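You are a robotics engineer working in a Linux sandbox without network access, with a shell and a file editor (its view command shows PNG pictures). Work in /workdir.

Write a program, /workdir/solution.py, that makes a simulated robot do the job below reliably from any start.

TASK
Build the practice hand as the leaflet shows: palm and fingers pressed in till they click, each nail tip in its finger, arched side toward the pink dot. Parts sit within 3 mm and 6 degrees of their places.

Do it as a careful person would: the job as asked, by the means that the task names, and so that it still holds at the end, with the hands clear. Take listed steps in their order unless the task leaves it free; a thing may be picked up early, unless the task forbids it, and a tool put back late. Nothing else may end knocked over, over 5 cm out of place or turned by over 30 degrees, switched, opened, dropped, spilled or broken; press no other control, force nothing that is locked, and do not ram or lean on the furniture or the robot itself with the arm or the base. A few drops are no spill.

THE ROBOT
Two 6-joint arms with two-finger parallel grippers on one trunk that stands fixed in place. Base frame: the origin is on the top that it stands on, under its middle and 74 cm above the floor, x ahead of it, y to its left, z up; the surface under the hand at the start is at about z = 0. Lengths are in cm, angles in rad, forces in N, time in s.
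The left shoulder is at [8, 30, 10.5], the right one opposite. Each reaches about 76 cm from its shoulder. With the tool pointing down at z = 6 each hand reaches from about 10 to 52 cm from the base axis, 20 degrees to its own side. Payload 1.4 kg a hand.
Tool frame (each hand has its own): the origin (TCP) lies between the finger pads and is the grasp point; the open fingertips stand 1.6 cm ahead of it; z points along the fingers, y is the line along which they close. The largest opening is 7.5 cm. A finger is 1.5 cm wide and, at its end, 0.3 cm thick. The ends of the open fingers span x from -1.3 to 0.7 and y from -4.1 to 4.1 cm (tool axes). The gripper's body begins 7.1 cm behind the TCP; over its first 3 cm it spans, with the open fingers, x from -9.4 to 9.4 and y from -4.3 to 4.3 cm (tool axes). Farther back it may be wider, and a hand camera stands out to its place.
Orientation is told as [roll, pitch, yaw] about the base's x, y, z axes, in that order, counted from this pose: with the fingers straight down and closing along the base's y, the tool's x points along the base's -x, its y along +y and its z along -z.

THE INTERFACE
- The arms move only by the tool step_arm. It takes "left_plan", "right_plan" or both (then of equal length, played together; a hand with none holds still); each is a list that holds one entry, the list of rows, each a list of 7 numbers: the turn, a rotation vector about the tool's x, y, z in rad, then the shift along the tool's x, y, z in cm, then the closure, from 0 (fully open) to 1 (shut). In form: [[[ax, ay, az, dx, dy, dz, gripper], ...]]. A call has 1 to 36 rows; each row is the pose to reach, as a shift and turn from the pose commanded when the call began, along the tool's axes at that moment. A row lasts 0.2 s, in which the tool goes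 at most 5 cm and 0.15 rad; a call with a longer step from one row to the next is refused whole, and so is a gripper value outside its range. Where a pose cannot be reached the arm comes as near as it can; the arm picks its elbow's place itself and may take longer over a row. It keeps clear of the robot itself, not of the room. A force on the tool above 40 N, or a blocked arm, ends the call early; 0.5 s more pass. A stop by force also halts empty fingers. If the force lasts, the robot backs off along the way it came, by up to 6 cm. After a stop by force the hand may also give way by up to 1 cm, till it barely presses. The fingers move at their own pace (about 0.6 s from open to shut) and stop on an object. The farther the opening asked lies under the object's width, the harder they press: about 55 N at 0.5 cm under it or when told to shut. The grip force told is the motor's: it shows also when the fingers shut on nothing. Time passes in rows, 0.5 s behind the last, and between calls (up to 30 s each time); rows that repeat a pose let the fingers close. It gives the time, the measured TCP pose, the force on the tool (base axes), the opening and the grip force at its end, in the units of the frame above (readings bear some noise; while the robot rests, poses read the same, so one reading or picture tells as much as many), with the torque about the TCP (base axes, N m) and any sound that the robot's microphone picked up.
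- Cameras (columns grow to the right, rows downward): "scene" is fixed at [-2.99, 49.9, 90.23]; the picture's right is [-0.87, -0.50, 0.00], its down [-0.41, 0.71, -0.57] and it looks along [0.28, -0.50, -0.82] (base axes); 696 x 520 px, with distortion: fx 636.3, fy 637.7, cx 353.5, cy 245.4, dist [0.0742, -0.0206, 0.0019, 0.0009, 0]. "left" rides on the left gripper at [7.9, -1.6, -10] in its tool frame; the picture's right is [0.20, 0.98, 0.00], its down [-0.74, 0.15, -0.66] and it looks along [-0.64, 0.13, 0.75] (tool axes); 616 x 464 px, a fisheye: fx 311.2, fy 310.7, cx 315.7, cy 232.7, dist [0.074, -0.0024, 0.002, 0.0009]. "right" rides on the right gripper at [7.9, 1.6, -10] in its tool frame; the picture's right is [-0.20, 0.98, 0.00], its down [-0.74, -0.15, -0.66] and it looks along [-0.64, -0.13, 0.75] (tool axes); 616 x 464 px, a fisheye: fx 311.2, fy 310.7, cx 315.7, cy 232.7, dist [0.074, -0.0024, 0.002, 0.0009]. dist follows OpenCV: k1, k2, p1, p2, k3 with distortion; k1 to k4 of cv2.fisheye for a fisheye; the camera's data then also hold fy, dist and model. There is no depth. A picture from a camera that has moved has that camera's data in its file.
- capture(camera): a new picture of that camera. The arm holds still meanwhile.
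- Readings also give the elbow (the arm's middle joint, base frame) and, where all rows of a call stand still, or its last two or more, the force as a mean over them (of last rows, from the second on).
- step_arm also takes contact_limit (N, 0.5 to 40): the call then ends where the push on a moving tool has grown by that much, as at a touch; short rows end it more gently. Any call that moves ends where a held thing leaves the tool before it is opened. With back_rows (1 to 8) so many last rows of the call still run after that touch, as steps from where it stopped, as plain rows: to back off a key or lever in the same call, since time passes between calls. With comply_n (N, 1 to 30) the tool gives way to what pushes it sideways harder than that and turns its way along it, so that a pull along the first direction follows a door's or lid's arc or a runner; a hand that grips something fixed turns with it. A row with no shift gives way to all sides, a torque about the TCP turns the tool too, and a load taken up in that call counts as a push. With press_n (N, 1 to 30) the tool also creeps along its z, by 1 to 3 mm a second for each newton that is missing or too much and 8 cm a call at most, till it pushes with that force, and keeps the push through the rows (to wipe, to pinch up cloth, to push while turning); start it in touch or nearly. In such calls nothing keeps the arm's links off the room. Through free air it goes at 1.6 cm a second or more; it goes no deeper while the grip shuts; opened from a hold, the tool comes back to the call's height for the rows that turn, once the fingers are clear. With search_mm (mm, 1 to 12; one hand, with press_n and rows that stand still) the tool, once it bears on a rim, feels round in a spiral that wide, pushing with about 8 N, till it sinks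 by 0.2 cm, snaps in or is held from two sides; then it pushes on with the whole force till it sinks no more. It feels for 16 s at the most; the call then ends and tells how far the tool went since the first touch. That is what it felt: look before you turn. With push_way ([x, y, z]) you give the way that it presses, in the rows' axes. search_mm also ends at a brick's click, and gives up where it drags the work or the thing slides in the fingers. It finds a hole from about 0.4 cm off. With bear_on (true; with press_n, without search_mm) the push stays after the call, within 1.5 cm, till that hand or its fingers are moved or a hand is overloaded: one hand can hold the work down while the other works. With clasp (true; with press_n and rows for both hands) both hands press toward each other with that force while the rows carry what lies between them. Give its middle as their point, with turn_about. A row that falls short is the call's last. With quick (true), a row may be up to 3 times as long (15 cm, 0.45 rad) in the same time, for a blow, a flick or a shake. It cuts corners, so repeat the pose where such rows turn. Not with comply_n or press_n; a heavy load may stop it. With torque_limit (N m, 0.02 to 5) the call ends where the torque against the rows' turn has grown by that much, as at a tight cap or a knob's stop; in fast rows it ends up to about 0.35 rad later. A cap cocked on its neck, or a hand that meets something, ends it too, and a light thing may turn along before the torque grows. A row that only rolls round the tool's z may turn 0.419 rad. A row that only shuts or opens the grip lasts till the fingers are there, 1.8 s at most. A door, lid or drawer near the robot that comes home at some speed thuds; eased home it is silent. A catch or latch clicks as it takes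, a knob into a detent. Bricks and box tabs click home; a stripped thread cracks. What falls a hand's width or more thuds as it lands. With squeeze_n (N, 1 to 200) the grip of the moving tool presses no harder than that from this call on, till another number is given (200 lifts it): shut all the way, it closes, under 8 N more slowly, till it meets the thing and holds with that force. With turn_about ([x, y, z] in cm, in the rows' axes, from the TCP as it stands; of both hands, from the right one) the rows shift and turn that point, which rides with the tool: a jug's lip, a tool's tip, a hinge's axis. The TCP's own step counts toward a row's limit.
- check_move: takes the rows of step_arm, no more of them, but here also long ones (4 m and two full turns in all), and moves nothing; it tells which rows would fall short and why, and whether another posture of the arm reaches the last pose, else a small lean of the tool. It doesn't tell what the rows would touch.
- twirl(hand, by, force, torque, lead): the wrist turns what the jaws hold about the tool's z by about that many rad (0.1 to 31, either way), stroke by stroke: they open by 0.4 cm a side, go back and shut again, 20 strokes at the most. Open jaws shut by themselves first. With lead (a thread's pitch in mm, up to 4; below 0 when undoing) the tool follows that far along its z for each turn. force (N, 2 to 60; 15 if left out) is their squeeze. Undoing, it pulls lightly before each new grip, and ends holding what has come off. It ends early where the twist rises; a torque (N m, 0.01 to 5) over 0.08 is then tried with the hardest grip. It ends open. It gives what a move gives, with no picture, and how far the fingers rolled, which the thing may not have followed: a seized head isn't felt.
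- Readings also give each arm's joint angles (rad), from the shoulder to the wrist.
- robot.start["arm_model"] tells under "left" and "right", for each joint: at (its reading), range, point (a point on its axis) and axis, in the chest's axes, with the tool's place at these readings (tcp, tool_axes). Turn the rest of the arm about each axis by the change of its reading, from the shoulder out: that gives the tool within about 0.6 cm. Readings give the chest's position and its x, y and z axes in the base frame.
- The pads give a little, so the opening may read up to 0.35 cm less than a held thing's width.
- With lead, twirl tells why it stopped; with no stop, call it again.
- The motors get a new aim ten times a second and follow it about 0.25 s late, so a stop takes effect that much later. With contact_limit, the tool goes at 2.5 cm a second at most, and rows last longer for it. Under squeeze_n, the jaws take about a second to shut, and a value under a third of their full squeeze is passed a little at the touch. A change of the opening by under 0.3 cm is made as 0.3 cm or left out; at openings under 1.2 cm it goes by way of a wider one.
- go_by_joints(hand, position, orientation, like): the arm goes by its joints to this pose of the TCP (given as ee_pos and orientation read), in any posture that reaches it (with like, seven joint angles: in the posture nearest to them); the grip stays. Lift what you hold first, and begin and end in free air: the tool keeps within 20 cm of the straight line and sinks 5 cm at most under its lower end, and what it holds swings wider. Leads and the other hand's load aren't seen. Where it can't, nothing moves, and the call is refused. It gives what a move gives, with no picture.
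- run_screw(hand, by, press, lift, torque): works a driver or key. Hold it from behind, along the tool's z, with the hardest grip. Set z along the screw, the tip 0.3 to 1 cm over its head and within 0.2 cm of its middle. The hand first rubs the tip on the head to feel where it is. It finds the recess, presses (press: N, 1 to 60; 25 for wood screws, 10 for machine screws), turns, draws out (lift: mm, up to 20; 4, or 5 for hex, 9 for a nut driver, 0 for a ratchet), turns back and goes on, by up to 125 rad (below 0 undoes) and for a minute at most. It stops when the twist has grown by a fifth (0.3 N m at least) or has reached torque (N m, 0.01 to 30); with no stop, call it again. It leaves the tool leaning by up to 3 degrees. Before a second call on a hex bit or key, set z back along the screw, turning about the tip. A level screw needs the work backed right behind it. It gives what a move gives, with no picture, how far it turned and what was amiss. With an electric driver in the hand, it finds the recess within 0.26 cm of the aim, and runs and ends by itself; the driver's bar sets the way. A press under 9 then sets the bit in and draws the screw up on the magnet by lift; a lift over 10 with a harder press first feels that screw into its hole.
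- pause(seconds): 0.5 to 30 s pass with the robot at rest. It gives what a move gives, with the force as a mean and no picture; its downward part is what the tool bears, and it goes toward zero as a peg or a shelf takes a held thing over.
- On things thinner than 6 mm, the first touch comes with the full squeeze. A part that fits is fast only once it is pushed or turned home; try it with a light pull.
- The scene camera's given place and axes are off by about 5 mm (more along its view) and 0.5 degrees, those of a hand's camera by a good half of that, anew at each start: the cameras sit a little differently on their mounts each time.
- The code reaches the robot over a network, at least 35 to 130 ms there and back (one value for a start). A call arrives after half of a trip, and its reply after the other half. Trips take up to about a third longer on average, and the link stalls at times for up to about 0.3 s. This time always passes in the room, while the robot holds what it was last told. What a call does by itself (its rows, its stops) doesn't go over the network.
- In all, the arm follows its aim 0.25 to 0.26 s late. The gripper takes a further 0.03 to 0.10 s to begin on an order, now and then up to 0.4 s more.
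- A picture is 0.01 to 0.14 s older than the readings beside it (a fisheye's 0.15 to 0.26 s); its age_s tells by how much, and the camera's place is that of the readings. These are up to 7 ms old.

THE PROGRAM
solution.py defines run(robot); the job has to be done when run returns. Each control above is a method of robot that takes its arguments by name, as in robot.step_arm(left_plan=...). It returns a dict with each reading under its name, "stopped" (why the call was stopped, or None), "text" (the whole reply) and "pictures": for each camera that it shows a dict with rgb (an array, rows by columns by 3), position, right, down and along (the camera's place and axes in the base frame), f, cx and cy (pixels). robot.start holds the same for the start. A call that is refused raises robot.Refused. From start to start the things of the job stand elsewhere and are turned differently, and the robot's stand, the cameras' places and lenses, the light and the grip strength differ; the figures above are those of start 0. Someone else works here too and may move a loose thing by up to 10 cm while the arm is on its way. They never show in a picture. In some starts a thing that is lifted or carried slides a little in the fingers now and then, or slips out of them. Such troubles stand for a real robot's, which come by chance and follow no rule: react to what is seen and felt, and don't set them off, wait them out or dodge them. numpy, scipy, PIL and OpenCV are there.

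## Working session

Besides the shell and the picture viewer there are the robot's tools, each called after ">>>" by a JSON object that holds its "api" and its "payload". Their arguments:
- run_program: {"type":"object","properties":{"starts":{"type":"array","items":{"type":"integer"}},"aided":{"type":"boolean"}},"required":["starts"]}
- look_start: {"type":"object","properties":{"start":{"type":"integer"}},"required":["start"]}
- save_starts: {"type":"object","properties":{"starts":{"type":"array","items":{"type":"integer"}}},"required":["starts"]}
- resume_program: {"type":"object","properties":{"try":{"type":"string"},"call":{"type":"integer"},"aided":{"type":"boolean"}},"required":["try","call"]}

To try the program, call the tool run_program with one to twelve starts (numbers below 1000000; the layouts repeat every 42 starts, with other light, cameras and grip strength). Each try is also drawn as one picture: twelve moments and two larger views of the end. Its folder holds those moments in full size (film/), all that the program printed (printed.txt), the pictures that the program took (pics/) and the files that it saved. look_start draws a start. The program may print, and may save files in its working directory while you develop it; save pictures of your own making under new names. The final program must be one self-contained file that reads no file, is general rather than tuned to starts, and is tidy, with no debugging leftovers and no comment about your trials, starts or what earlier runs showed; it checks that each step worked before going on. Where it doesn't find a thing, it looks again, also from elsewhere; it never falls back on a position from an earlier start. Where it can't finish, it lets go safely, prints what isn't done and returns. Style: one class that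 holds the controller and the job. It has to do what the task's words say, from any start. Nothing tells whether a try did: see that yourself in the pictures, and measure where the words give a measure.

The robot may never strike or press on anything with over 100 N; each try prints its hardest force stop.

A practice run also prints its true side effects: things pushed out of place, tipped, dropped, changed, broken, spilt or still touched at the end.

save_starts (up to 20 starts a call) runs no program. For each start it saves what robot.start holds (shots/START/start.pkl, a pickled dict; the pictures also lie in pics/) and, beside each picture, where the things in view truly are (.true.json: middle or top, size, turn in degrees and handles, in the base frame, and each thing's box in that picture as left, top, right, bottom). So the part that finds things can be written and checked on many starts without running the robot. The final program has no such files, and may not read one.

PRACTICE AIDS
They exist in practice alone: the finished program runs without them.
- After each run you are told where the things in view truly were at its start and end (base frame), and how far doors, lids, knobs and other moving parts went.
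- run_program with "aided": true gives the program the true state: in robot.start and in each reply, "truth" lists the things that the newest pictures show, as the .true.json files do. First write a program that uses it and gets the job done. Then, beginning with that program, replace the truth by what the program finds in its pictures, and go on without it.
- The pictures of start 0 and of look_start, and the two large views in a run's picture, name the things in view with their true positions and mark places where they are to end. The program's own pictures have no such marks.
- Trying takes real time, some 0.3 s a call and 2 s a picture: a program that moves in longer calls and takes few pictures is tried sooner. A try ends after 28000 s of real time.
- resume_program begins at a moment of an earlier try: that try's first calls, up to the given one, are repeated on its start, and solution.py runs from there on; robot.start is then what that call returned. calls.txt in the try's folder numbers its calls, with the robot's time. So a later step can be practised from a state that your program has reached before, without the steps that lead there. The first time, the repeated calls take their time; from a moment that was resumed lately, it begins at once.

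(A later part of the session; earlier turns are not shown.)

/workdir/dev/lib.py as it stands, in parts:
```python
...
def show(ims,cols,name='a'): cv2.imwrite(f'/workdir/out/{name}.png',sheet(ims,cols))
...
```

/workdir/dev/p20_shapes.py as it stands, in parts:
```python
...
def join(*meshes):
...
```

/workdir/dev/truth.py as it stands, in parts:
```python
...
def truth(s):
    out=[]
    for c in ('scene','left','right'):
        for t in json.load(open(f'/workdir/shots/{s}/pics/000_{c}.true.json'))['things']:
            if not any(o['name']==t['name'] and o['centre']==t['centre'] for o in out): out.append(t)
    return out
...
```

```bash
cd /workdir/dev; cat dev.py lib.py blind.py mock.py sl.py truth.py; cat lg.py; ls /workdir/runs | tail -20
```

```text
from lib import *
from truth import truth
def truth_things(tr):
    "name -> world pose, in my frames"
    out={}; R=lambda t:rz(t['yaw']*d2r); med=[]
    for t in tr:
        n=t['name']; c=np.array(t['centre'],float); flat=pose(R(t),[c[0],c[1],0])
        if n=='hand stand': out['stand']=flat
        elif 'leaflet' in n: out['leaflet']=flat@shift(0,-9.65,0)
        elif 'rack' in n or n=='wrist piece': out[n]=flat
        elif n=='wrist cuff': out['cuff']=flat
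        elif n=='palm': out[n]=pose(R(t)@rx(1.655),c)@shift(1.3,0,-4)
        elif n=='thumb': out[n]=pose(R(t)@rx(86*d2r)@rz(.18),c)@shift(.55,0,-2.2)
        elif n=='short finger': out[n]=pose(R(t)@rx(-np.pi/2),c)@shift(0,0,-2.2)
        elif 'nail' in n and 'tip rack' not in out: out['tip rack']=flat@shift(-3.4*(list(NAIL_TONES).index(n.split()[0])-2),0,0)
    return out
class Counter:
    def __init__(s,robot,n=0): s.r=robot; s.n=n; s.start=robot.start; s.Refused=robot.Refused
    def __getattr__(s,k):
        f=getattr(s.r,k)
        def g(**kw):
            s.n+=1; r=f(**kw)
            new={x:r[x] for x in r if x not in s.start and x not in('truth','pictures','text','taken') and 'mean' not in x and 'joints allow' not in x and 'so far' not in x}
            if new or r.get('stopped'): print('      !',s.n,k,r.get('stopped'),new)
            return r
        return g
class Dev(HandBuilder):
    n=0
    def save_pic(s,pic,tag,**kw):
        d={k:v for k,v in pic.items() if k not in('soft','items','balls')}; cam=s.cameras[pic['name']]
        d.update(tag=tag,eye=s.where(cam),mount=cam.T,gains=s.gains[pic['name']],arms={h:dict(q=a.q,aim=a.aim,opening=a.opening,T=s.where(a)) for h,a in s.arms.items()},things={t.name:s.where(t) for t in s.found()},time=s.reply['time'],**kw)
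        pickle.dump(d,open(f'p{s.n:03d}.pkl','wb')); s.n+=1
    shots=0
    def seen(s,pics,fit,body,attempt):
        q=s.quality(fit,body); s.shots+=1
        print(f'      look {s.shots} {body.name[:6]} q{q:.2f} try{attempt} strain {fit.strain:.0f}',' '.join(f'{i.pic["name"][0]}:{i.body.name[:4]}{i.score*100:.0f}/{i.count}' for i in fit.items if i.count>15))
        ims=[]
        for p in pics:
            c=project(p,app(inv(s.where(s.cameras[p['name']]))@s.where(body),body.kind.mesh.corners)); m=(c.max(0)+c.min(0))/2; r=max((c.max(0)-c.min(0)).max()*0.6,55)
            m=np.clip(m,r if r<230 else 230,[616-min(r,230),464-min(r,230)])
            ims.append(draw(p,fit.items,400,np.r_[m-r,m+r],f'{s.shots} {p["name"]}',rad=10))
        cv2.imwrite(f'l{s.shots:03d}.jpg',sheet(ims,2))
    def overlay(s,pic,text):
        s.shots+=1; items=[i for i in s.stage(pic) if not s.is_arm(i.body)]; cv2.imwrite(f'l{s.shots:03d}.jpg',draw(pic,items,616,[0,0,616,464],f'{s.shots} {text}',rad=8))
    def searched(s,pic,things,finds):
        s.overlay(pic,'search'); out=[]
        for t in things:
            f=sorted([x[:2] for x in finds if x[2] is t])[::-1]
            if f: out.append(t.name[:5]+('+' if t.T is not None else '-')+','.join('%.1f/%.0f'%(a,b*100) for a,b in f[:2]))
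        print(f'      search {s.shots}',' '.join(out))
    def leaflet_seen(s,pic,best):
        t=s.things['leaflet']; t.T=best[1]; s.overlay(pic,'leaflet'); t.T=None; print(f'      leaflet {s.shots} {best[0]:.2f}')
    def compare(s,tr):
        W=truth_things(tr); out=[]
        for n,t in s.things.items():
            if t.parent is not None: continue
            if t.T is None: out.append(n[:5]+':LOST')
            elif n in W:
                c=t.kind.mesh.corners.mean(0); out.append('%s:%.1f,%.0f'%(n[:5],norm(app(t.T,c)-app(W[n],c)),min(norm(rlog((inv(W[n])@t.T@M)[:3,:3])) for M in t.kind.turns)/d2r))
        print('errors',' '.join(out))
    def from_truth(s,tr):
        W=truth_things(tr)
        s.unseen=[]
        for n,k in KINDS.items():
            if n in W: s.lay(s.things[n],W[n],0.3,0.04)
        for n,(rack,T) in RACKED.items():
            if rack in W: s.put(s.things[n],s.things[rack],T,IN_SEAT)
    def checkpoint(s,tag):
        d={k:v for k,v in vars(s).items() if k!='robot'}; d['calls']=s.robot.n; pickle.dump(d,open(f'c_{tag.replace(" ","_")}.pkl','wb')); print(f'== checkpoint {tag}: call {s.robot.n} t={s.reply["time"]:.0f}')
    @classmethod
    def restore(c,robot,run,tag):
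        s=c.__new__(c); d=pickle.load(open(rundir(run)+f'/c_{tag.replace(" ","_")}.pkl','rb')); s.robot=Counter(robot,d.pop('calls')); vars(s).update(d)
        for t in s.things.values(): t.kind=KINDS[t.name]
        return s
def start_no(): return int(os.getcwd().split('start')[-1])
import os; os.environ["OMP_NUM_THREADS"]=os.environ["OPENBLAS_NUM_THREADS"]="1"
# dev: everything of the final program plus helpers
import glob,pickle,time,sys,os
import linecache
_src=''.join(open(f).read() for f in sorted(glob.glob('/workdir/dev/p[0-9][0-9]_*.py')))
linecache.cache['all']=(len(_src),None,_src.splitlines(True),'all'); exec(compile(_src,'all','exec'))
np.set_printoptions(precision=3,suppress=True,linewidth=200)
NS=SimpleNamespace; d2r=np.pi/180
def rundir(run): return sorted(glob.glob(f'/workdir/runs/{run}*'))[0]
def load(run,i): return pickle.load(open(rundir(run)+f'/p{i:03d}.pkl','rb'))
def sheet(ims,cols):
    h=max(i.shape[0] for i in ims); w=max(i.shape[1] for i in ims); rows=-(-len(ims)//cols); S=np.zeros((rows*h,cols*w,3),np.uint8)
    for k,i in enumerate(ims): S[k//cols*h:k//cols*h+i.shape[0],k%cols*w:k%cols*w+i.shape[1]]=i
    return S
def show(ims,cols,name='a'): cv2.imwrite(f'/workdir/out/{name}.png',sheet(ims,cols))
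def draw(pic,items=(),size=400,box=None,text='',pad=12,dots=True,rad=12):
    im=(255*(pic['rgb'][:,:,::-1]/255.)**0.75).astype(np.uint8); P=[]
    for it in items:
        if it.pic is not pic and it.pic['rgb'] is not pic['rgb']: continue
        if hasattr(it,'points') and len(it.points.point): P.append((project(pic,app(it.T,it.points.local)),misfit(it,0.8)[1]))
        elif not hasattr(it,'points'):
            p=seen_outline(it,2.5); P.append((p.pixel,np.full(len(p.pixel),-1)))
    if box is None:
        uv=np.vstack([p for p,_ in P]) if P and sum(len(p) for p,_ in P) else np.array([[0,0],[im.shape[1],im.shape[0]]]); box=np.r_[uv.min(0)-pad,uv.max(0)+pad]
    box=np.clip(np.array(box).astype(int),0,[im.shape[1],im.shape[0]]*2); sc=size/max(box[2]-box[0],box[3]-box[1],1)
    im=cv2.resize(im[box[1]:box[3],box[0]:box[2]],None,fx=sc,fy=sc,interpolation=cv2.INTER_CUBIC)
    for uv,w in P if dots else ():
        for p,a in zip(uv,w): cv2.circle(im,tuple(np.rint(((p-box[:2]+.5)*sc-.5)*16).astype(int)),rad,(0,255,0) if a>0.5 else (0,0,255) if a>=0 else (255,255,0),-1,cv2.LINE_AA,4)
    im=im[::-1,::-1].copy() if pic['model']=='fisheye' else im
    cv2.putText(im,text,(3,14),0,0.45,(0,255,255),1); return im
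def fmt(x): return '(%5.1f %5.1f %5.1f|%4.1f %4.1f %4.1f)'%(*(x[:3]*10),*(x[3:]/d2r))
def camera_pose(pic):
    return pose(rexp(rlog(np.transpose([pic["right"], pic["down"], pic["along"]]))), pic["position"])


from dev import *
from mock import Mock
import io,contextlib
class Blind(Dev):
    "perfect arms and eyes: tests planning only"
    def setup(s,n):
        s.from_truth(truth(n)); s.t=0; s.worst=(9,''); s.notes=[]
        for a in s.arms.values(): a.q=a.aim=s.rest_postures(a)[0]; a.synced=True; a.lag*=0; a.error*=0
        for t in s.things.values(): t.sure=True
    def play(s,aims,**o):
        for h,rows in aims.items():
            a=s.arms[h]; rows=s.short_rows(a,rows); a.q=a.aim=rows[-1]; s.t+=0.2*len(rows)+.5
            if margin(rows).min()<-0.01 and 'squeeze_n' not in o and not getattr(s,'pressing',0): s.notes.append('LIMIT%.2f'%margin(rows).min())
            a.opening=FULL_OPENING*(1-a.closure) if a.closure<1 else s.width
        return True
    def follow(s,ways,pace=1.0,hold=2,learn=True): return super().follow(ways,pace,hold,False)
    def grasp(s,arm,part,hold): s.width=hold.width if arm.held is None else arm.opening; return super().grasp(arm,part,hold)
    def settle(s): s.t+=.6
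    def capture(s,n): s.t+=2; return None
    def recognise(s,*a,**k): return True
    def locate(s,p): pass
    def press(s,*a): pass
    def watch(s,arm,*a,**k):
        r=super().watch(arm,*a,**k)
        if not r: s.notes.append('noeye')
        return r
    def hand_over(s,g): s.notes.append('H'); return super().hand_over(g)
if __name__=='__main__':
  for n in map(int,sys.argv[1:]):
    s=Blind(Mock(n)); s.setup(n); out=[]; t0=time.time()
    for step in STEPS[:5]:
        for name in step:
            p=s.things[name]; s.notes=[]
            try:
                if not s.is_found(p): s.notes.append('?'); raise Trouble('')
                with contextlib.redirect_stdout(io.StringIO()): s.mount(p)
            except Exception as e:
                s.notes.append(repr(e)[:60]); s.put(p,s.things[SEATS[name].base],SEATS[name].T,IN_SEAT)
                for a in s.arms.values(): a.q=a.aim=s.rest_postures(a)[0]; a.held=None
            out.append(name[:4]+':'+','.join(s.notes))
    print(n,' '.join(out),'sim %.0f cpu %.0f'%(s.t,time.time()-t0),flush=True)
from lib import *
import runpy
class Mock:
    class Refused(Exception): pass
    def __init__(s,n):
        s.start=pickle.load(open(f'/workdir/shots/{n}/start.pkl','rb')); s.t=0; s.w={h:7.5 for h in SIDE}; s.calls=0
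        s.T={h:pose(Rotation.from_euler('xyz',s.start[h+'_orientation']).as_matrix()@DOWN,s.start[h+'_ee_pos']) for h in SIDE}
    def reply(s):
        r=dict(s.start,stopped=None,time=s.t,text=''); s.calls+=1
        for h in SIDE: r[h+'_ee_pos']=s.T[h][:3,3].tolist(); r[h+'_orientation']=Rotation.from_matrix(s.T[h][:3,:3]@DOWN).as_euler('xyz').tolist(); r[h+'_grip_width']=s.w[h]
        return r
    def step_arm(s,**k):
        for h in SIDE:
            if h+'_plan' in k:
                R=np.array(k[h+'_plan'][0]); assert 1<=len(R)<=36 and 0<=R[:,6].min() and R[:,6].max()<=1; T=np.concatenate([[np.eye(4)],pose(rexp(R[:,:3]),R[:,3:6])]); d=twist(inv(T[:-1])@T[1:])
                assert norm(d[:,:3]).max()<5 and norm(d[:,3:]).max()<0.15,d
                assert margin(ik(h,s.T[h]@T)).min()>-0.035,ik(h,s.T[h]@T)
                s.T[h]=s.T[h]@T[-1]; s.w[h]=7.5*(1-R[-1,6]); n=len(R)
        s.t+=0.2*n+0.5; return s.reply()
    def go_by_joints(s,hand,position,orientation): s.T[hand]=pose(Rotation.from_euler('xyz',orientation).as_matrix()@DOWN,position); s.t+=1; return s.reply()
    def pause(s,seconds): s.t+=seconds; return s.reply()
    def capture(s,camera): return s.start
if __name__=='__main__':
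    n=int(sys.argv[1]); os.makedirs(f'/tmp/m_start{n}',exist_ok=True); os.chdir(f'/tmp/m_start{n}'); m=Mock(n); t=time.time(); runpy.run_path('/workdir/solution.py')['run'](m); print('sim',m.t,'calls',m.calls,'cpu',time.time()-t)
from lib import *
# sl.py run cols n n n  -> sheet of look pictures
show([cv2.imread(rundir(sys.argv[1])+f'/l{int(n):03d}.jpg') for n in sys.argv[3:]],int(sys.argv[2]))
import json,glob
def truth(s):
    out=[]
    for c in ('scene','left','right'):
        for t in json.load(open(f'/workdir/shots/{s}/pics/000_{c}.true.json'))['things']:
            if not any(o['name']==t['name'] and o['centre']==t['centre'] for o in out): out.append(t)
    return out
if __name__=='__main__':
    names=set()
    T={s:truth(s) for s in list(range(45))+[84,85]}
    for s in T:
        for t in T[s]: names.add(t['name'])
    print(names)
    for n in ['hand stand','palm','thumb','short finger','wrist cuff','wrist piece','finger rack','tip rack','practice hand leaflet']:
        print(n)
        print('; '.join(f"{s}:{t['centre'][0]:.0f},{t['centre'][1]:.0f},y{t['yaw']:.0f},t{t['tilt']}" for s in T for t in T[s] if t['name']==n))
        print(set(tuple(t['size']) for s in T for t in T[s] if t['name']==n))
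from lib import *
for st in (27,13,34):
    log,chk=pickle.load(open(rundir(f'026_start{st}')+'/lag.pkl','rb'))
    for h in SIDE:
        L=[l for l in log if l[0]==h]; q0,q1,q,aim=(np.array([l[k] for l in L]) for k in (2,3,4,5)); kind=np.array([l[1] for l in L])
        tau=weight_torque(h,q); lag=(aim-q)*1000; mv=q-q0; out=[]
        for j in range(6):
            m=(abs(mv[:,j])>0.025)&((kind>0)|(j in(0,4,5))); sg=np.sign(mv[m,j]); t=tau[m,j]
            A=np.c_[sg,sg*abs(t),t,np.ones(m.sum())] if j in(1,2,3,4) else np.c_[sg,np.ones(m.sum())]
            if m.sum()>5: c=np.linalg.lstsq(A,lag[m,j],rcond=None)[0]; out.append(f'J{j+1} n{m.sum()} {c.round(1)} sd{(lag[m,j]-A@c).std():.1f} t{abs(t).min():.1f}-{abs(t).max():.1f}')
        print(st,h,'; '.join(out),' settle %.1f'%(abs(q-q1).max(1).mean()*1000))
    for h,q,text in sorted(chk,key=lambda c:gap_to_prisms(np.vstack([carried(fk(c[0],c[1]),gripper_balls(c[0],7.5)),link_balls(c[0],c[1])])[None],FIXTURES[:2])[0]):
        b=np.vstack([carried(fk(h,q),gripper_balls(h,7.5)),link_balls(h,q)]); g=np.array([distance(F,b[:,:3])-b[:,3] for F in FIXTURES[:2]]); k=g.min(0).argmin()
        if 'body' in text: print(h[0],g.min(1).round(1),k-JAW_BALLS,b[k].round(0),text[text.find('short by')-25:][:60])
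        else: print('ok%.1f/%d'%(g.min(),k-JAW_BALLS),end=' ')
012_start35
013_start16
013_start27
014_start27
014_start37
015_start27
016_start27
016_start5
017_start27
018_start27
019_start27
020_start27
021_start27
022_start27
023_start27
024_start27
025_start5
026_start13
026_start27
026_start34
```

View /workdir/start0/pics/000_scene.png

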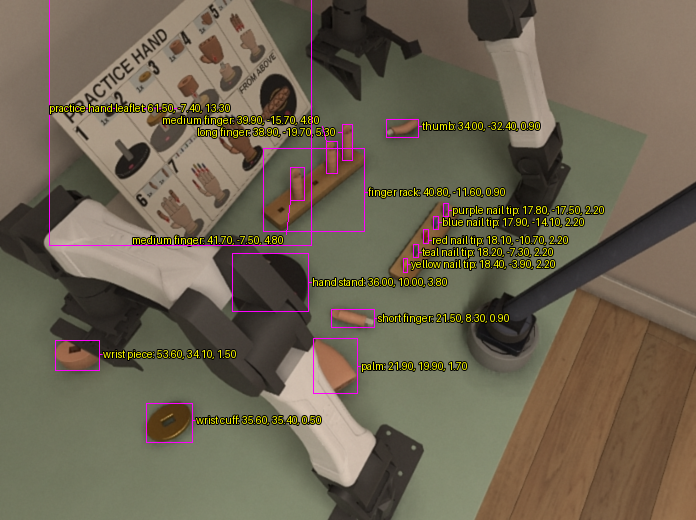

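```bash
cd /workdir/dev; python - <<'E'
from truth import truth
for s in range(42):
    T=truth(s); g=lambda n:[t for t in T if n in t['name']]
    f=lambda n:' '.join('%3.0f,%3.0f/%4.0f'%(t['centre'][0],t['centre'][1],t['yaw']) for t in g(n)[:1]) or '      --    '
    print('%2d'%s,'|'.join(f(n) for n in ('hand stand','leaflet','palm','thumb','short f','cuff','wrist piece','finger rack','tip rack')))
E
cat /workdir/shots/0/pics/000_scene.true.json | head -c 1200
```

```text
 0  36, 10/ -90| 62, -7/ -88| 22, 20/-116| 34,-32/ -21| 22,  8/ -76| 36, 35/-117| 54, 34/  43| 41,-12/-103|      --    
 1  36,  5/ -90|      --    | 18, -4/ -30| 31, 27/  23| 50,-18/ 159| 47,  7/  66| 42, 29/  21| 42,-17/ -98| 30,-18/ -85
 2       --    | 60,-31/ -89| 10, 16/  -6| 34,-43/ 104| 47,  3/  84| 30, 12/-114| 30, 24/ 114| 45,-15/ -85| 23,-23/ -92
 3       --    | 60,-27/ -96| 45, 30/ 107| 35, 24/ -87| 47,  4/  70| 22, 25/ 179| 48,  8/ 176| 42,-20/ -79| 28,-22/-113
 4       --    | 66,-28/ -89| 44, 24/-141| 24,  4/-119| 50,-14/ 128| 35, 41/  -5| 24, 16/  47| 41,-16/ -84| 29,-22/ -98
 5  29,  1/ -45|      --    | 15,  7/  30| 47,  7/-142| 62,-13/ 105|  4, 12/  76| 11, -7/  -6| 48,-13/ -52| 43,-23/ -19
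 6       --    | 61,-28/ -78| 49, 30/ 114| 51, -1/  66| 47, 10/ -94| 24, -1/  25| 21, 33/  61| 40,-18/ -79| 26,-21/ -84
 7  36, 15/ -90| 68,-17/ -81| 34, 39/-149| 16, -7/-129| 44,  4/-111|      --    | 16, 24/ -80| 41,-13/ -67| 28, -5/ -87
 8       --    | 67,-30/ -87| 49, 20/  39| 49,  4/ -98| 39,-27/ -55| 30, 33/ 168| 10, 14/ -92| 49,-25/ -74| 24,-22/ -72
 9       --    | 52,-31/ -76| 35, 24/ 171| 37,  4/-177|  2,-16/-107|  9, -8/  13| 17, 12/ 130| 30,-25/ -98| 20,-17/ -89
10  36,-10/ -90|      --    | 55, 16/ -37| 45, -5/ -17| 22,-19/ -98| 24,  0/ 170| 30, 19/ -89| 47,-29/ -77| 33,-31/ -81
11       --    | 61,-30/ -90| 43,  4/   1| 44,-25/  17| 19,-45/ 125| 15,-18/ -54| 15, -5/-153| 33,-35/ -88| 25,-30/ -95
12  36,  5/ -90| 61,-29/ -94| 21, 28/-179| 24,  7/ 175| 34,-15/-134| 49, 11/ 153| 36, 19/  90| 44,-16/ -86| 19,-11/ -55
13  36, 25/ -90|      --    | 15, 49/-139| 49, 20/-171| 15,  5/ -47| 48, 33/  93| 31, 46/  27| 43,  1/-103| 34, -3/ -99
14  26, 10/ -90| 61, -8/ -90| 43,  8/  62| 13, 18/ 170| 30,-34/ -68| 30, 21/  -2| 35, 30/-130| 36,-16/-128|      --    
15  36, 15/ -90| 63,-20/ -77| 41, 46/-144| 25,-22/  77| 20,  4/  94| 28, 30/-157| 23, 13/-176| 41,-10/ -70|      --    
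16  36, 15/ -90|      --    | 45, 30/ -78| 24,-16/  97| 46,-24/ 118| 23, 21/  14| 33, 35/ -65| 43, -4/ -69| 23,  2/ -76
17  36, -5/ -90| 69,-27/ -96| 53,  5/ -77| 24,-32/ -77| 46,-46/  68| 22, -2/  23| 25, 20/ 150| 46,-25/ -79| 17,-18/ -77
18       --    | 61,-36/ -86| 30, 26/-106| 24,  5/-115| 17,-10/ -28| 43,  8/  86| 54,  5/  -1| 41,-31/ -68| 30,-23/ -86
19       --    | 61,-29/ -80| 51,  3/ -81| 20,-10/ 154| 24,  6/-178| 39, 26/-124| 21, 34/ -98| 40,-20/ -77| 27,-17/ -90
20       --    | 62,-32/ -84| 13,-16/ -44| 38,-45/  83| 45,-31/-177| 53,  9/ -69| 38,  8/ 105| 37,-28/-108| 26,-30/-100
21  36, -5/ -90| 66,-26/-104| 57,  7/  69|      --    | 49,-30/ -19| 28, 27/ -57| 39, 14/-149| 38,-28/ -95| 24,-23/ -93
22  31,  0/ -90| 60,-33/-105| 34, 16/ 134| 12,  7/   3| 37,-43/  26| 47, -5/-109| 17, 31/ 109| 32,-28/ -89| 21,-18/-120
23  36, 15/ -90| 64, -9/-109| 45, 45/-112| 32,-23/-176| 35,  7/  89| 42, 31/ -15| 25, 19/ -26| 39,-10/ -80|      --    
24       --    | 64,-36/ -89| 22,  6/   0| 35,-18/  14| 31,-45/ -36| 37,  8/ -15| 28, 26/  92| 46,-30/ -88| 22,-29/ -73
25  36,  5/ -90| 64,-26/-101| 30, 40/ -15| 33, -4/-103| 30,-31/ -21| 16, 17/ 121| 45, 20/   5| 40,-23/ -91|      --    
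26  36,  5/ -90|      --    | 51, 12/  32| 50, -3/ 108| 30,-29/ -26| 42, 25/ 111| 30, -6/ -25| 44,-19/ -88| 20,-14/-112
27  31, 10/ -90| 63,-23/ -85| 16, 10/ -34| 35, -3/-103| 31,-18/-147| 37, 25/  23| 17, 28/  66| 40,-17/ -94|      --    
28  36, -5/ -90| 71,-25/ -88| 50,  1/-170| 52,-21/ -57| 55,-33/ -48| 35, 12/-140| 45, 18/ -97| 41,-33/ -85| 18,-19/ -59
29  36,  5/ -90| 67,-27/ -97| 32, 37/-119| 24,  3/  18| 48,-14/ -42| 57, 28/ -34| 36, 19/-143| 38,-19/ -92| 25,-15/-121
30       --    | 61,-24/ -86| 17,  4/-127| 33,-36/ 131| 18,-22/ 130| 17,-14/ -34| 29, 22/ 170| 43,-24/ -90| 30,-20/ -95
31       --    | 54,-31/ -93| 30, 22/ 177| 45,  2/ 156| 12,-13/ -85| 42, 13/  74| 54, 14/-149| 36,-14/ -94| 28,-16/ -98
32  31, -5/ -90| 59,-31/ -90| 42, 17/ 101| 43, -5/ -25| 19, -1/ 139| 16,  8/ -36|      --    | 36,-24/ -95| 26,-26/ -74
33  36,  5/ -90| 67,-11/ -95| 24, 37/  36|      --    | 27, -2/  30| 26, 24/ 170| 44, 29/ 133| 45,-21/ -69| 30,-19/ -73
34  36, 15/ -90|      --    | 24, 32/ -45| 54,  8/ -96| 54, -1/ -57| 22, 19/  14| 28, 52/ -63| 41, -5/ -89| 25, -8/ -98
35       --    | 66,-22/-102| 42, 24/  55| 19,-11/-180| 25,  0/ 120| 52,  9/ -23| 26, 30/  37| 42,-28/-121| 28,-21/ -88
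36       --    | 63,-19/ -81| 42, 24/  -1| 37,-30/ 114| 46,  6/  20| 19,  8/ -51| 16, 17/ 109| 36,-18/ -99| 22,-19/ -57
37  36,  5/ -90|      --    | 52, 24/-104| 25, 20/ 140| 49,  8/  97| 16, -2/ -27| 36, 22/ -98| 40,-21/-111| 27,-14/ -84
38       --    | 55,-29/ -81| 34, 31/ -15| 28,-12/ 135| 10, -4/-123|  8, 13/ 118| 19, 24/ 149| 31,-23/ -90| 14,-16/ -96
39       --    | 63,-19/-105| 38, 22/ -81| 53, 12/  69| 26,  3/ -50| 28, 37/-170| 50, 36/-112| 37,-18/ -86| 24,-18/-100
40  36, -5/ -90| 65,-34/ -88| 24, 15/-115| 48,-40/ -57| 34,-15/  31| 22,  1/ -20| 47, 22/ 126| 43,-28/ -91| 22,-16/-118
41       --    | 70,-21/ -94| 53, 23/-135| 50,-32/-119| 34,  7/ -97| 31, 17/ 121| 33, 33/ -22| 39,-26/ -87| 29,-23/ -79
{"time_s": 0.0, "things": [{"name": "wrist cuff", "centre": [35.6, 35.4, 0.5], "size": [6.4, 4.8, 1.0], "yaw": -117.0, "tilt": 0, "foot_top_z": [0.0, 1.0], "box": [146, 403, 192, 442]}, {"name": "wrist piece", "centre": [53.6, 34.1, 1.5], "size": [5.6, 4.0, 3.0], "yaw": 43.0, "tilt": 0, "foot_top_z": [0.0, 3.0], "box": [55, 340, 99, 370]}, {"name": "yellow nail tip", "centre": [18.4, -3.9, 2.2], "size": [1.2, 0.3, 3.5], "yaw": -92.0, "tilt": 0, "foot_top_z": [0.4, 3.9], "box": [403, 258, 407, 272]}, {"name": "purple nail tip", "centre": [17.8, -17.5, 2.2], "size": [1.2, 0.3, 3.5], "yaw": -92.0, "tilt": 0, "foot_top_z": [0.4, 3.9], "box": [443, 203, 448, 216]}, {"name": "teal nail tip", "centre": [18.2, -7.3, 2.2], "size": [1.2, 0.3, 3.5], "yaw": -92.0, "tilt": 0, "foot_top_z": [0.4, 3.9], "box": [413, 244, 418, 257]}, {"name": "blue nail tip", "centre": [17.9, -14.1, 2.2], "size": [1.2, 0.3, 3.5], "yaw": -92.0, "tilt": 0, "foot_top_z": [0.4, 3.9], "box": [433, 216, 438, 229]}, {"name": "red nail tip", "centre": [18.1, -10.7, 2.2], "size": [1.2, 0.3, 3.5], "yaw": -92.0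, "tilt": 0, "foot_top_z": [0.4, 3.9], "box": [423, 229, 428, 243]}, {"name": "palm", "centre": [21.9, 19.9, 1.7], "
```

```bash
cd /workdir/runs; grep -h '^ *!' 0*/printed.txt | sed -E 's/^ *! [0-9]+ //' | cut -c1-330 | sed -E 's/[0-9]+(\.[0-9]+)?/N/g' | sort | uniq -c | sort -rn | head -30; cat ../solution.py | head -30; ls 022_start27 | head -20; ls 022_start27/film
```

```text
     85 step_arm None {'hardest press of base, trunk or arm so far': 'N N', 'stops so far': N}
     55 pause None {'hardest press of base, trunk or arm so far': 'N N', 'stops so far': N}
     16 capture None {'taken': ''}
      9 step_arm None {"left joints allow a turn about the tool's z of": [N, -N]}
      6 step_arm None {'heard': 'snap'}
      6 step_arm None {"right joints allow a turn about the tool's z of": [N, -N]}
      5 step_arm None {'left hand out of reach, approached as far as the arm can': "row N (row N: the arm would meet the robot's body; short by N cm and N rad)", 'hardest press of base, trunk or arm so far': 'N N', 'stops so far': N}
      5 go_by_joints None {'hardest press of base, trunk or arm so far': 'N N', 'stops so far': N}
      3 step_arm None {"left joints allow a turn about the tool's z of": [N, -N], "right joints allow a turn about the tool's z of": [N, -N]}
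      2 step_arm stopped in row N (right hand): the held thing left the tool; the commanded pose is now the measured one {'stopped in row N (right hand)': 'the held thing left the tool; the commanded pose is now the measured one'}
      2 step_arm stopped in row N (left hand): the held thing left the tool; the commanded pose is now the measured one {'stopped in row N (left hand)': 'the held thing left the tool; the commanded pose is now the measured one'}
      1 step_arm stopped in row N (right hand): the arm was blocked; the commanded pose is now the measured one {'heard': 'snap', 'stopped in row N (right hand)': 'the arm was blocked; the commanded pose is now the measured one'}
      1 step_arm stopped in row N (left hand): the force on the tool passed its limit at N N (the readings are from after the stop); the commanded pose is now the measured one {'stopped in row N (left hand)': 'the force on the tool passed its limit at N N (the readings are from after the stop); the commanded pose is now the measured
      1 step_arm stopped in row N (left hand): the arm was blocked (forearm on something outside); the commanded pose is now the measured one {'the left forearm leant on something, up to N N': '', 'hardest press of base, trunk or arm so far': 'N N', 'stops so far': N, 'stopped in row N (left hand)': 'the arm was blocked (forearm on 
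      1 step_arm None {'heard': 'thud'}
      1 step_arm None {'heard': 'snap', 'hardest press of base, trunk or arm so far': 'N N', 'stops so far': N}
      1 step_arm None {'heard': 'pop'}
      1 go_by_joints None {'the left forearm leant on something, up to N N': '', 'hardest press of base, trunk or arm so far': 'N N', 'stops so far': N}
import sys; sys.path.insert(0,'/workdir/dev')
from dev import *
def run(robot):
    s=Dev(Counter(robot)); s.from_truth(truth(start_no()%42)); s.unseen=[LOW_THINGS]; s.things['leaflet'].T is None and s.unseen.append(LEAFLET_ZONE)
    s.follow({hand: np.vstack([s.line(arm, shift(-3, 0, 5) @ s.where(arm)), s.rest_postures(arm)[0]]) for hand, arm in s.arms.items()})
    rng=np.random.default_rng(start_no()); log=[]; chk=[]
    for arm in s.arms.values():
        sd=SIDE[arm.name]; n=0
        while n<(40 if start_no()==27 else 0):
            T=pose(rz(rng.uniform(-3.2,3.2))@ry(rng.uniform(0,.7))@rz(rng.uniform(-3.2,3.2))@DOWN,[rng.uniform(0,16),sd*rng.uniform(-14,18),rng.uniform(2,6)])
            q=ik(arm.name,T); b=s.arm_balls(arm,q); g=gap_to_prisms(b[None],FIXTURES[:2])[0]
            if margin(q)<.1 or not 0<g<4.5: continue
            st=twist(inv(fk(arm.name,arm.aim))@T); n+=1
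            r=robot.check_move(**{arm.name+'_plan':[[[*st[3:],*st[:3],0.0]]]}); chk.append((arm.name,q,r['text']))
        for k in range(14):
            while True:
                a=rng.uniform(-1.4,.4)*sd; r=rng.uniform(22,62); T=pose(rz(a)@ry(-rng.uniform(0,1))@rz(rng.uniform(-1.5,1.5))@DOWN,shoulder(arm.name)+[r*np.cos(a),r*np.sin(a),rng.uniform(6,12)])
                q=s.joints_for(arm,np.array([T,shift(0,0,-3)@T]))
                if margin(q).min()>.08 and s.room(arm,q).min()>2.4: break
            q0=arm.q
            try: s.travel(arm,q[0])
            except Trouble: continue
            for j,(to,pace) in enumerate(((None,0),(shift(0,0,-3)@T,.2),(T,.2))):
                if to is not None: q0=arm.q; s.glide(arm,to,pace=pace)
                q1=arm.q; s.settle(); log.append((arm.name,j,q0,q1,arm.q,arm.aim))
        s.park(arm)
    pickle.dump((log,chk),open('lag.pkl','wb'))
c_short_finger.pkl
c_thumb.pkl
calls.txt
film
film.png
l060.jpg
l061.jpg
l062.jpg
l063.jpg
l064.jpg
l065.jpg
l066.jpg
l067.jpg
l068.jpg
l069.jpg
l070.jpg
l071.jpg
l072.jpg
l073.jpg
l074.jpg
00_242s.png
01_269s.png
02_301s.png
03_359s.png
04_401s.png
05_445s.png
06_495s.png
07_551s.png
08_616s.png
09_722s.png
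10_805s.png
11_879s.png
```

```bash
cd /workdir/dev; python - <<'E'
from lib import *
ims=[cv2.resize(cv2.imread(f'/workdir/shots/{n}/pics/000_scene.png'),None,fx=.7,fy=.7) for n in (5,9,38,13,14,28)]
show(ims,3)
E
```

```text
(no output)
```

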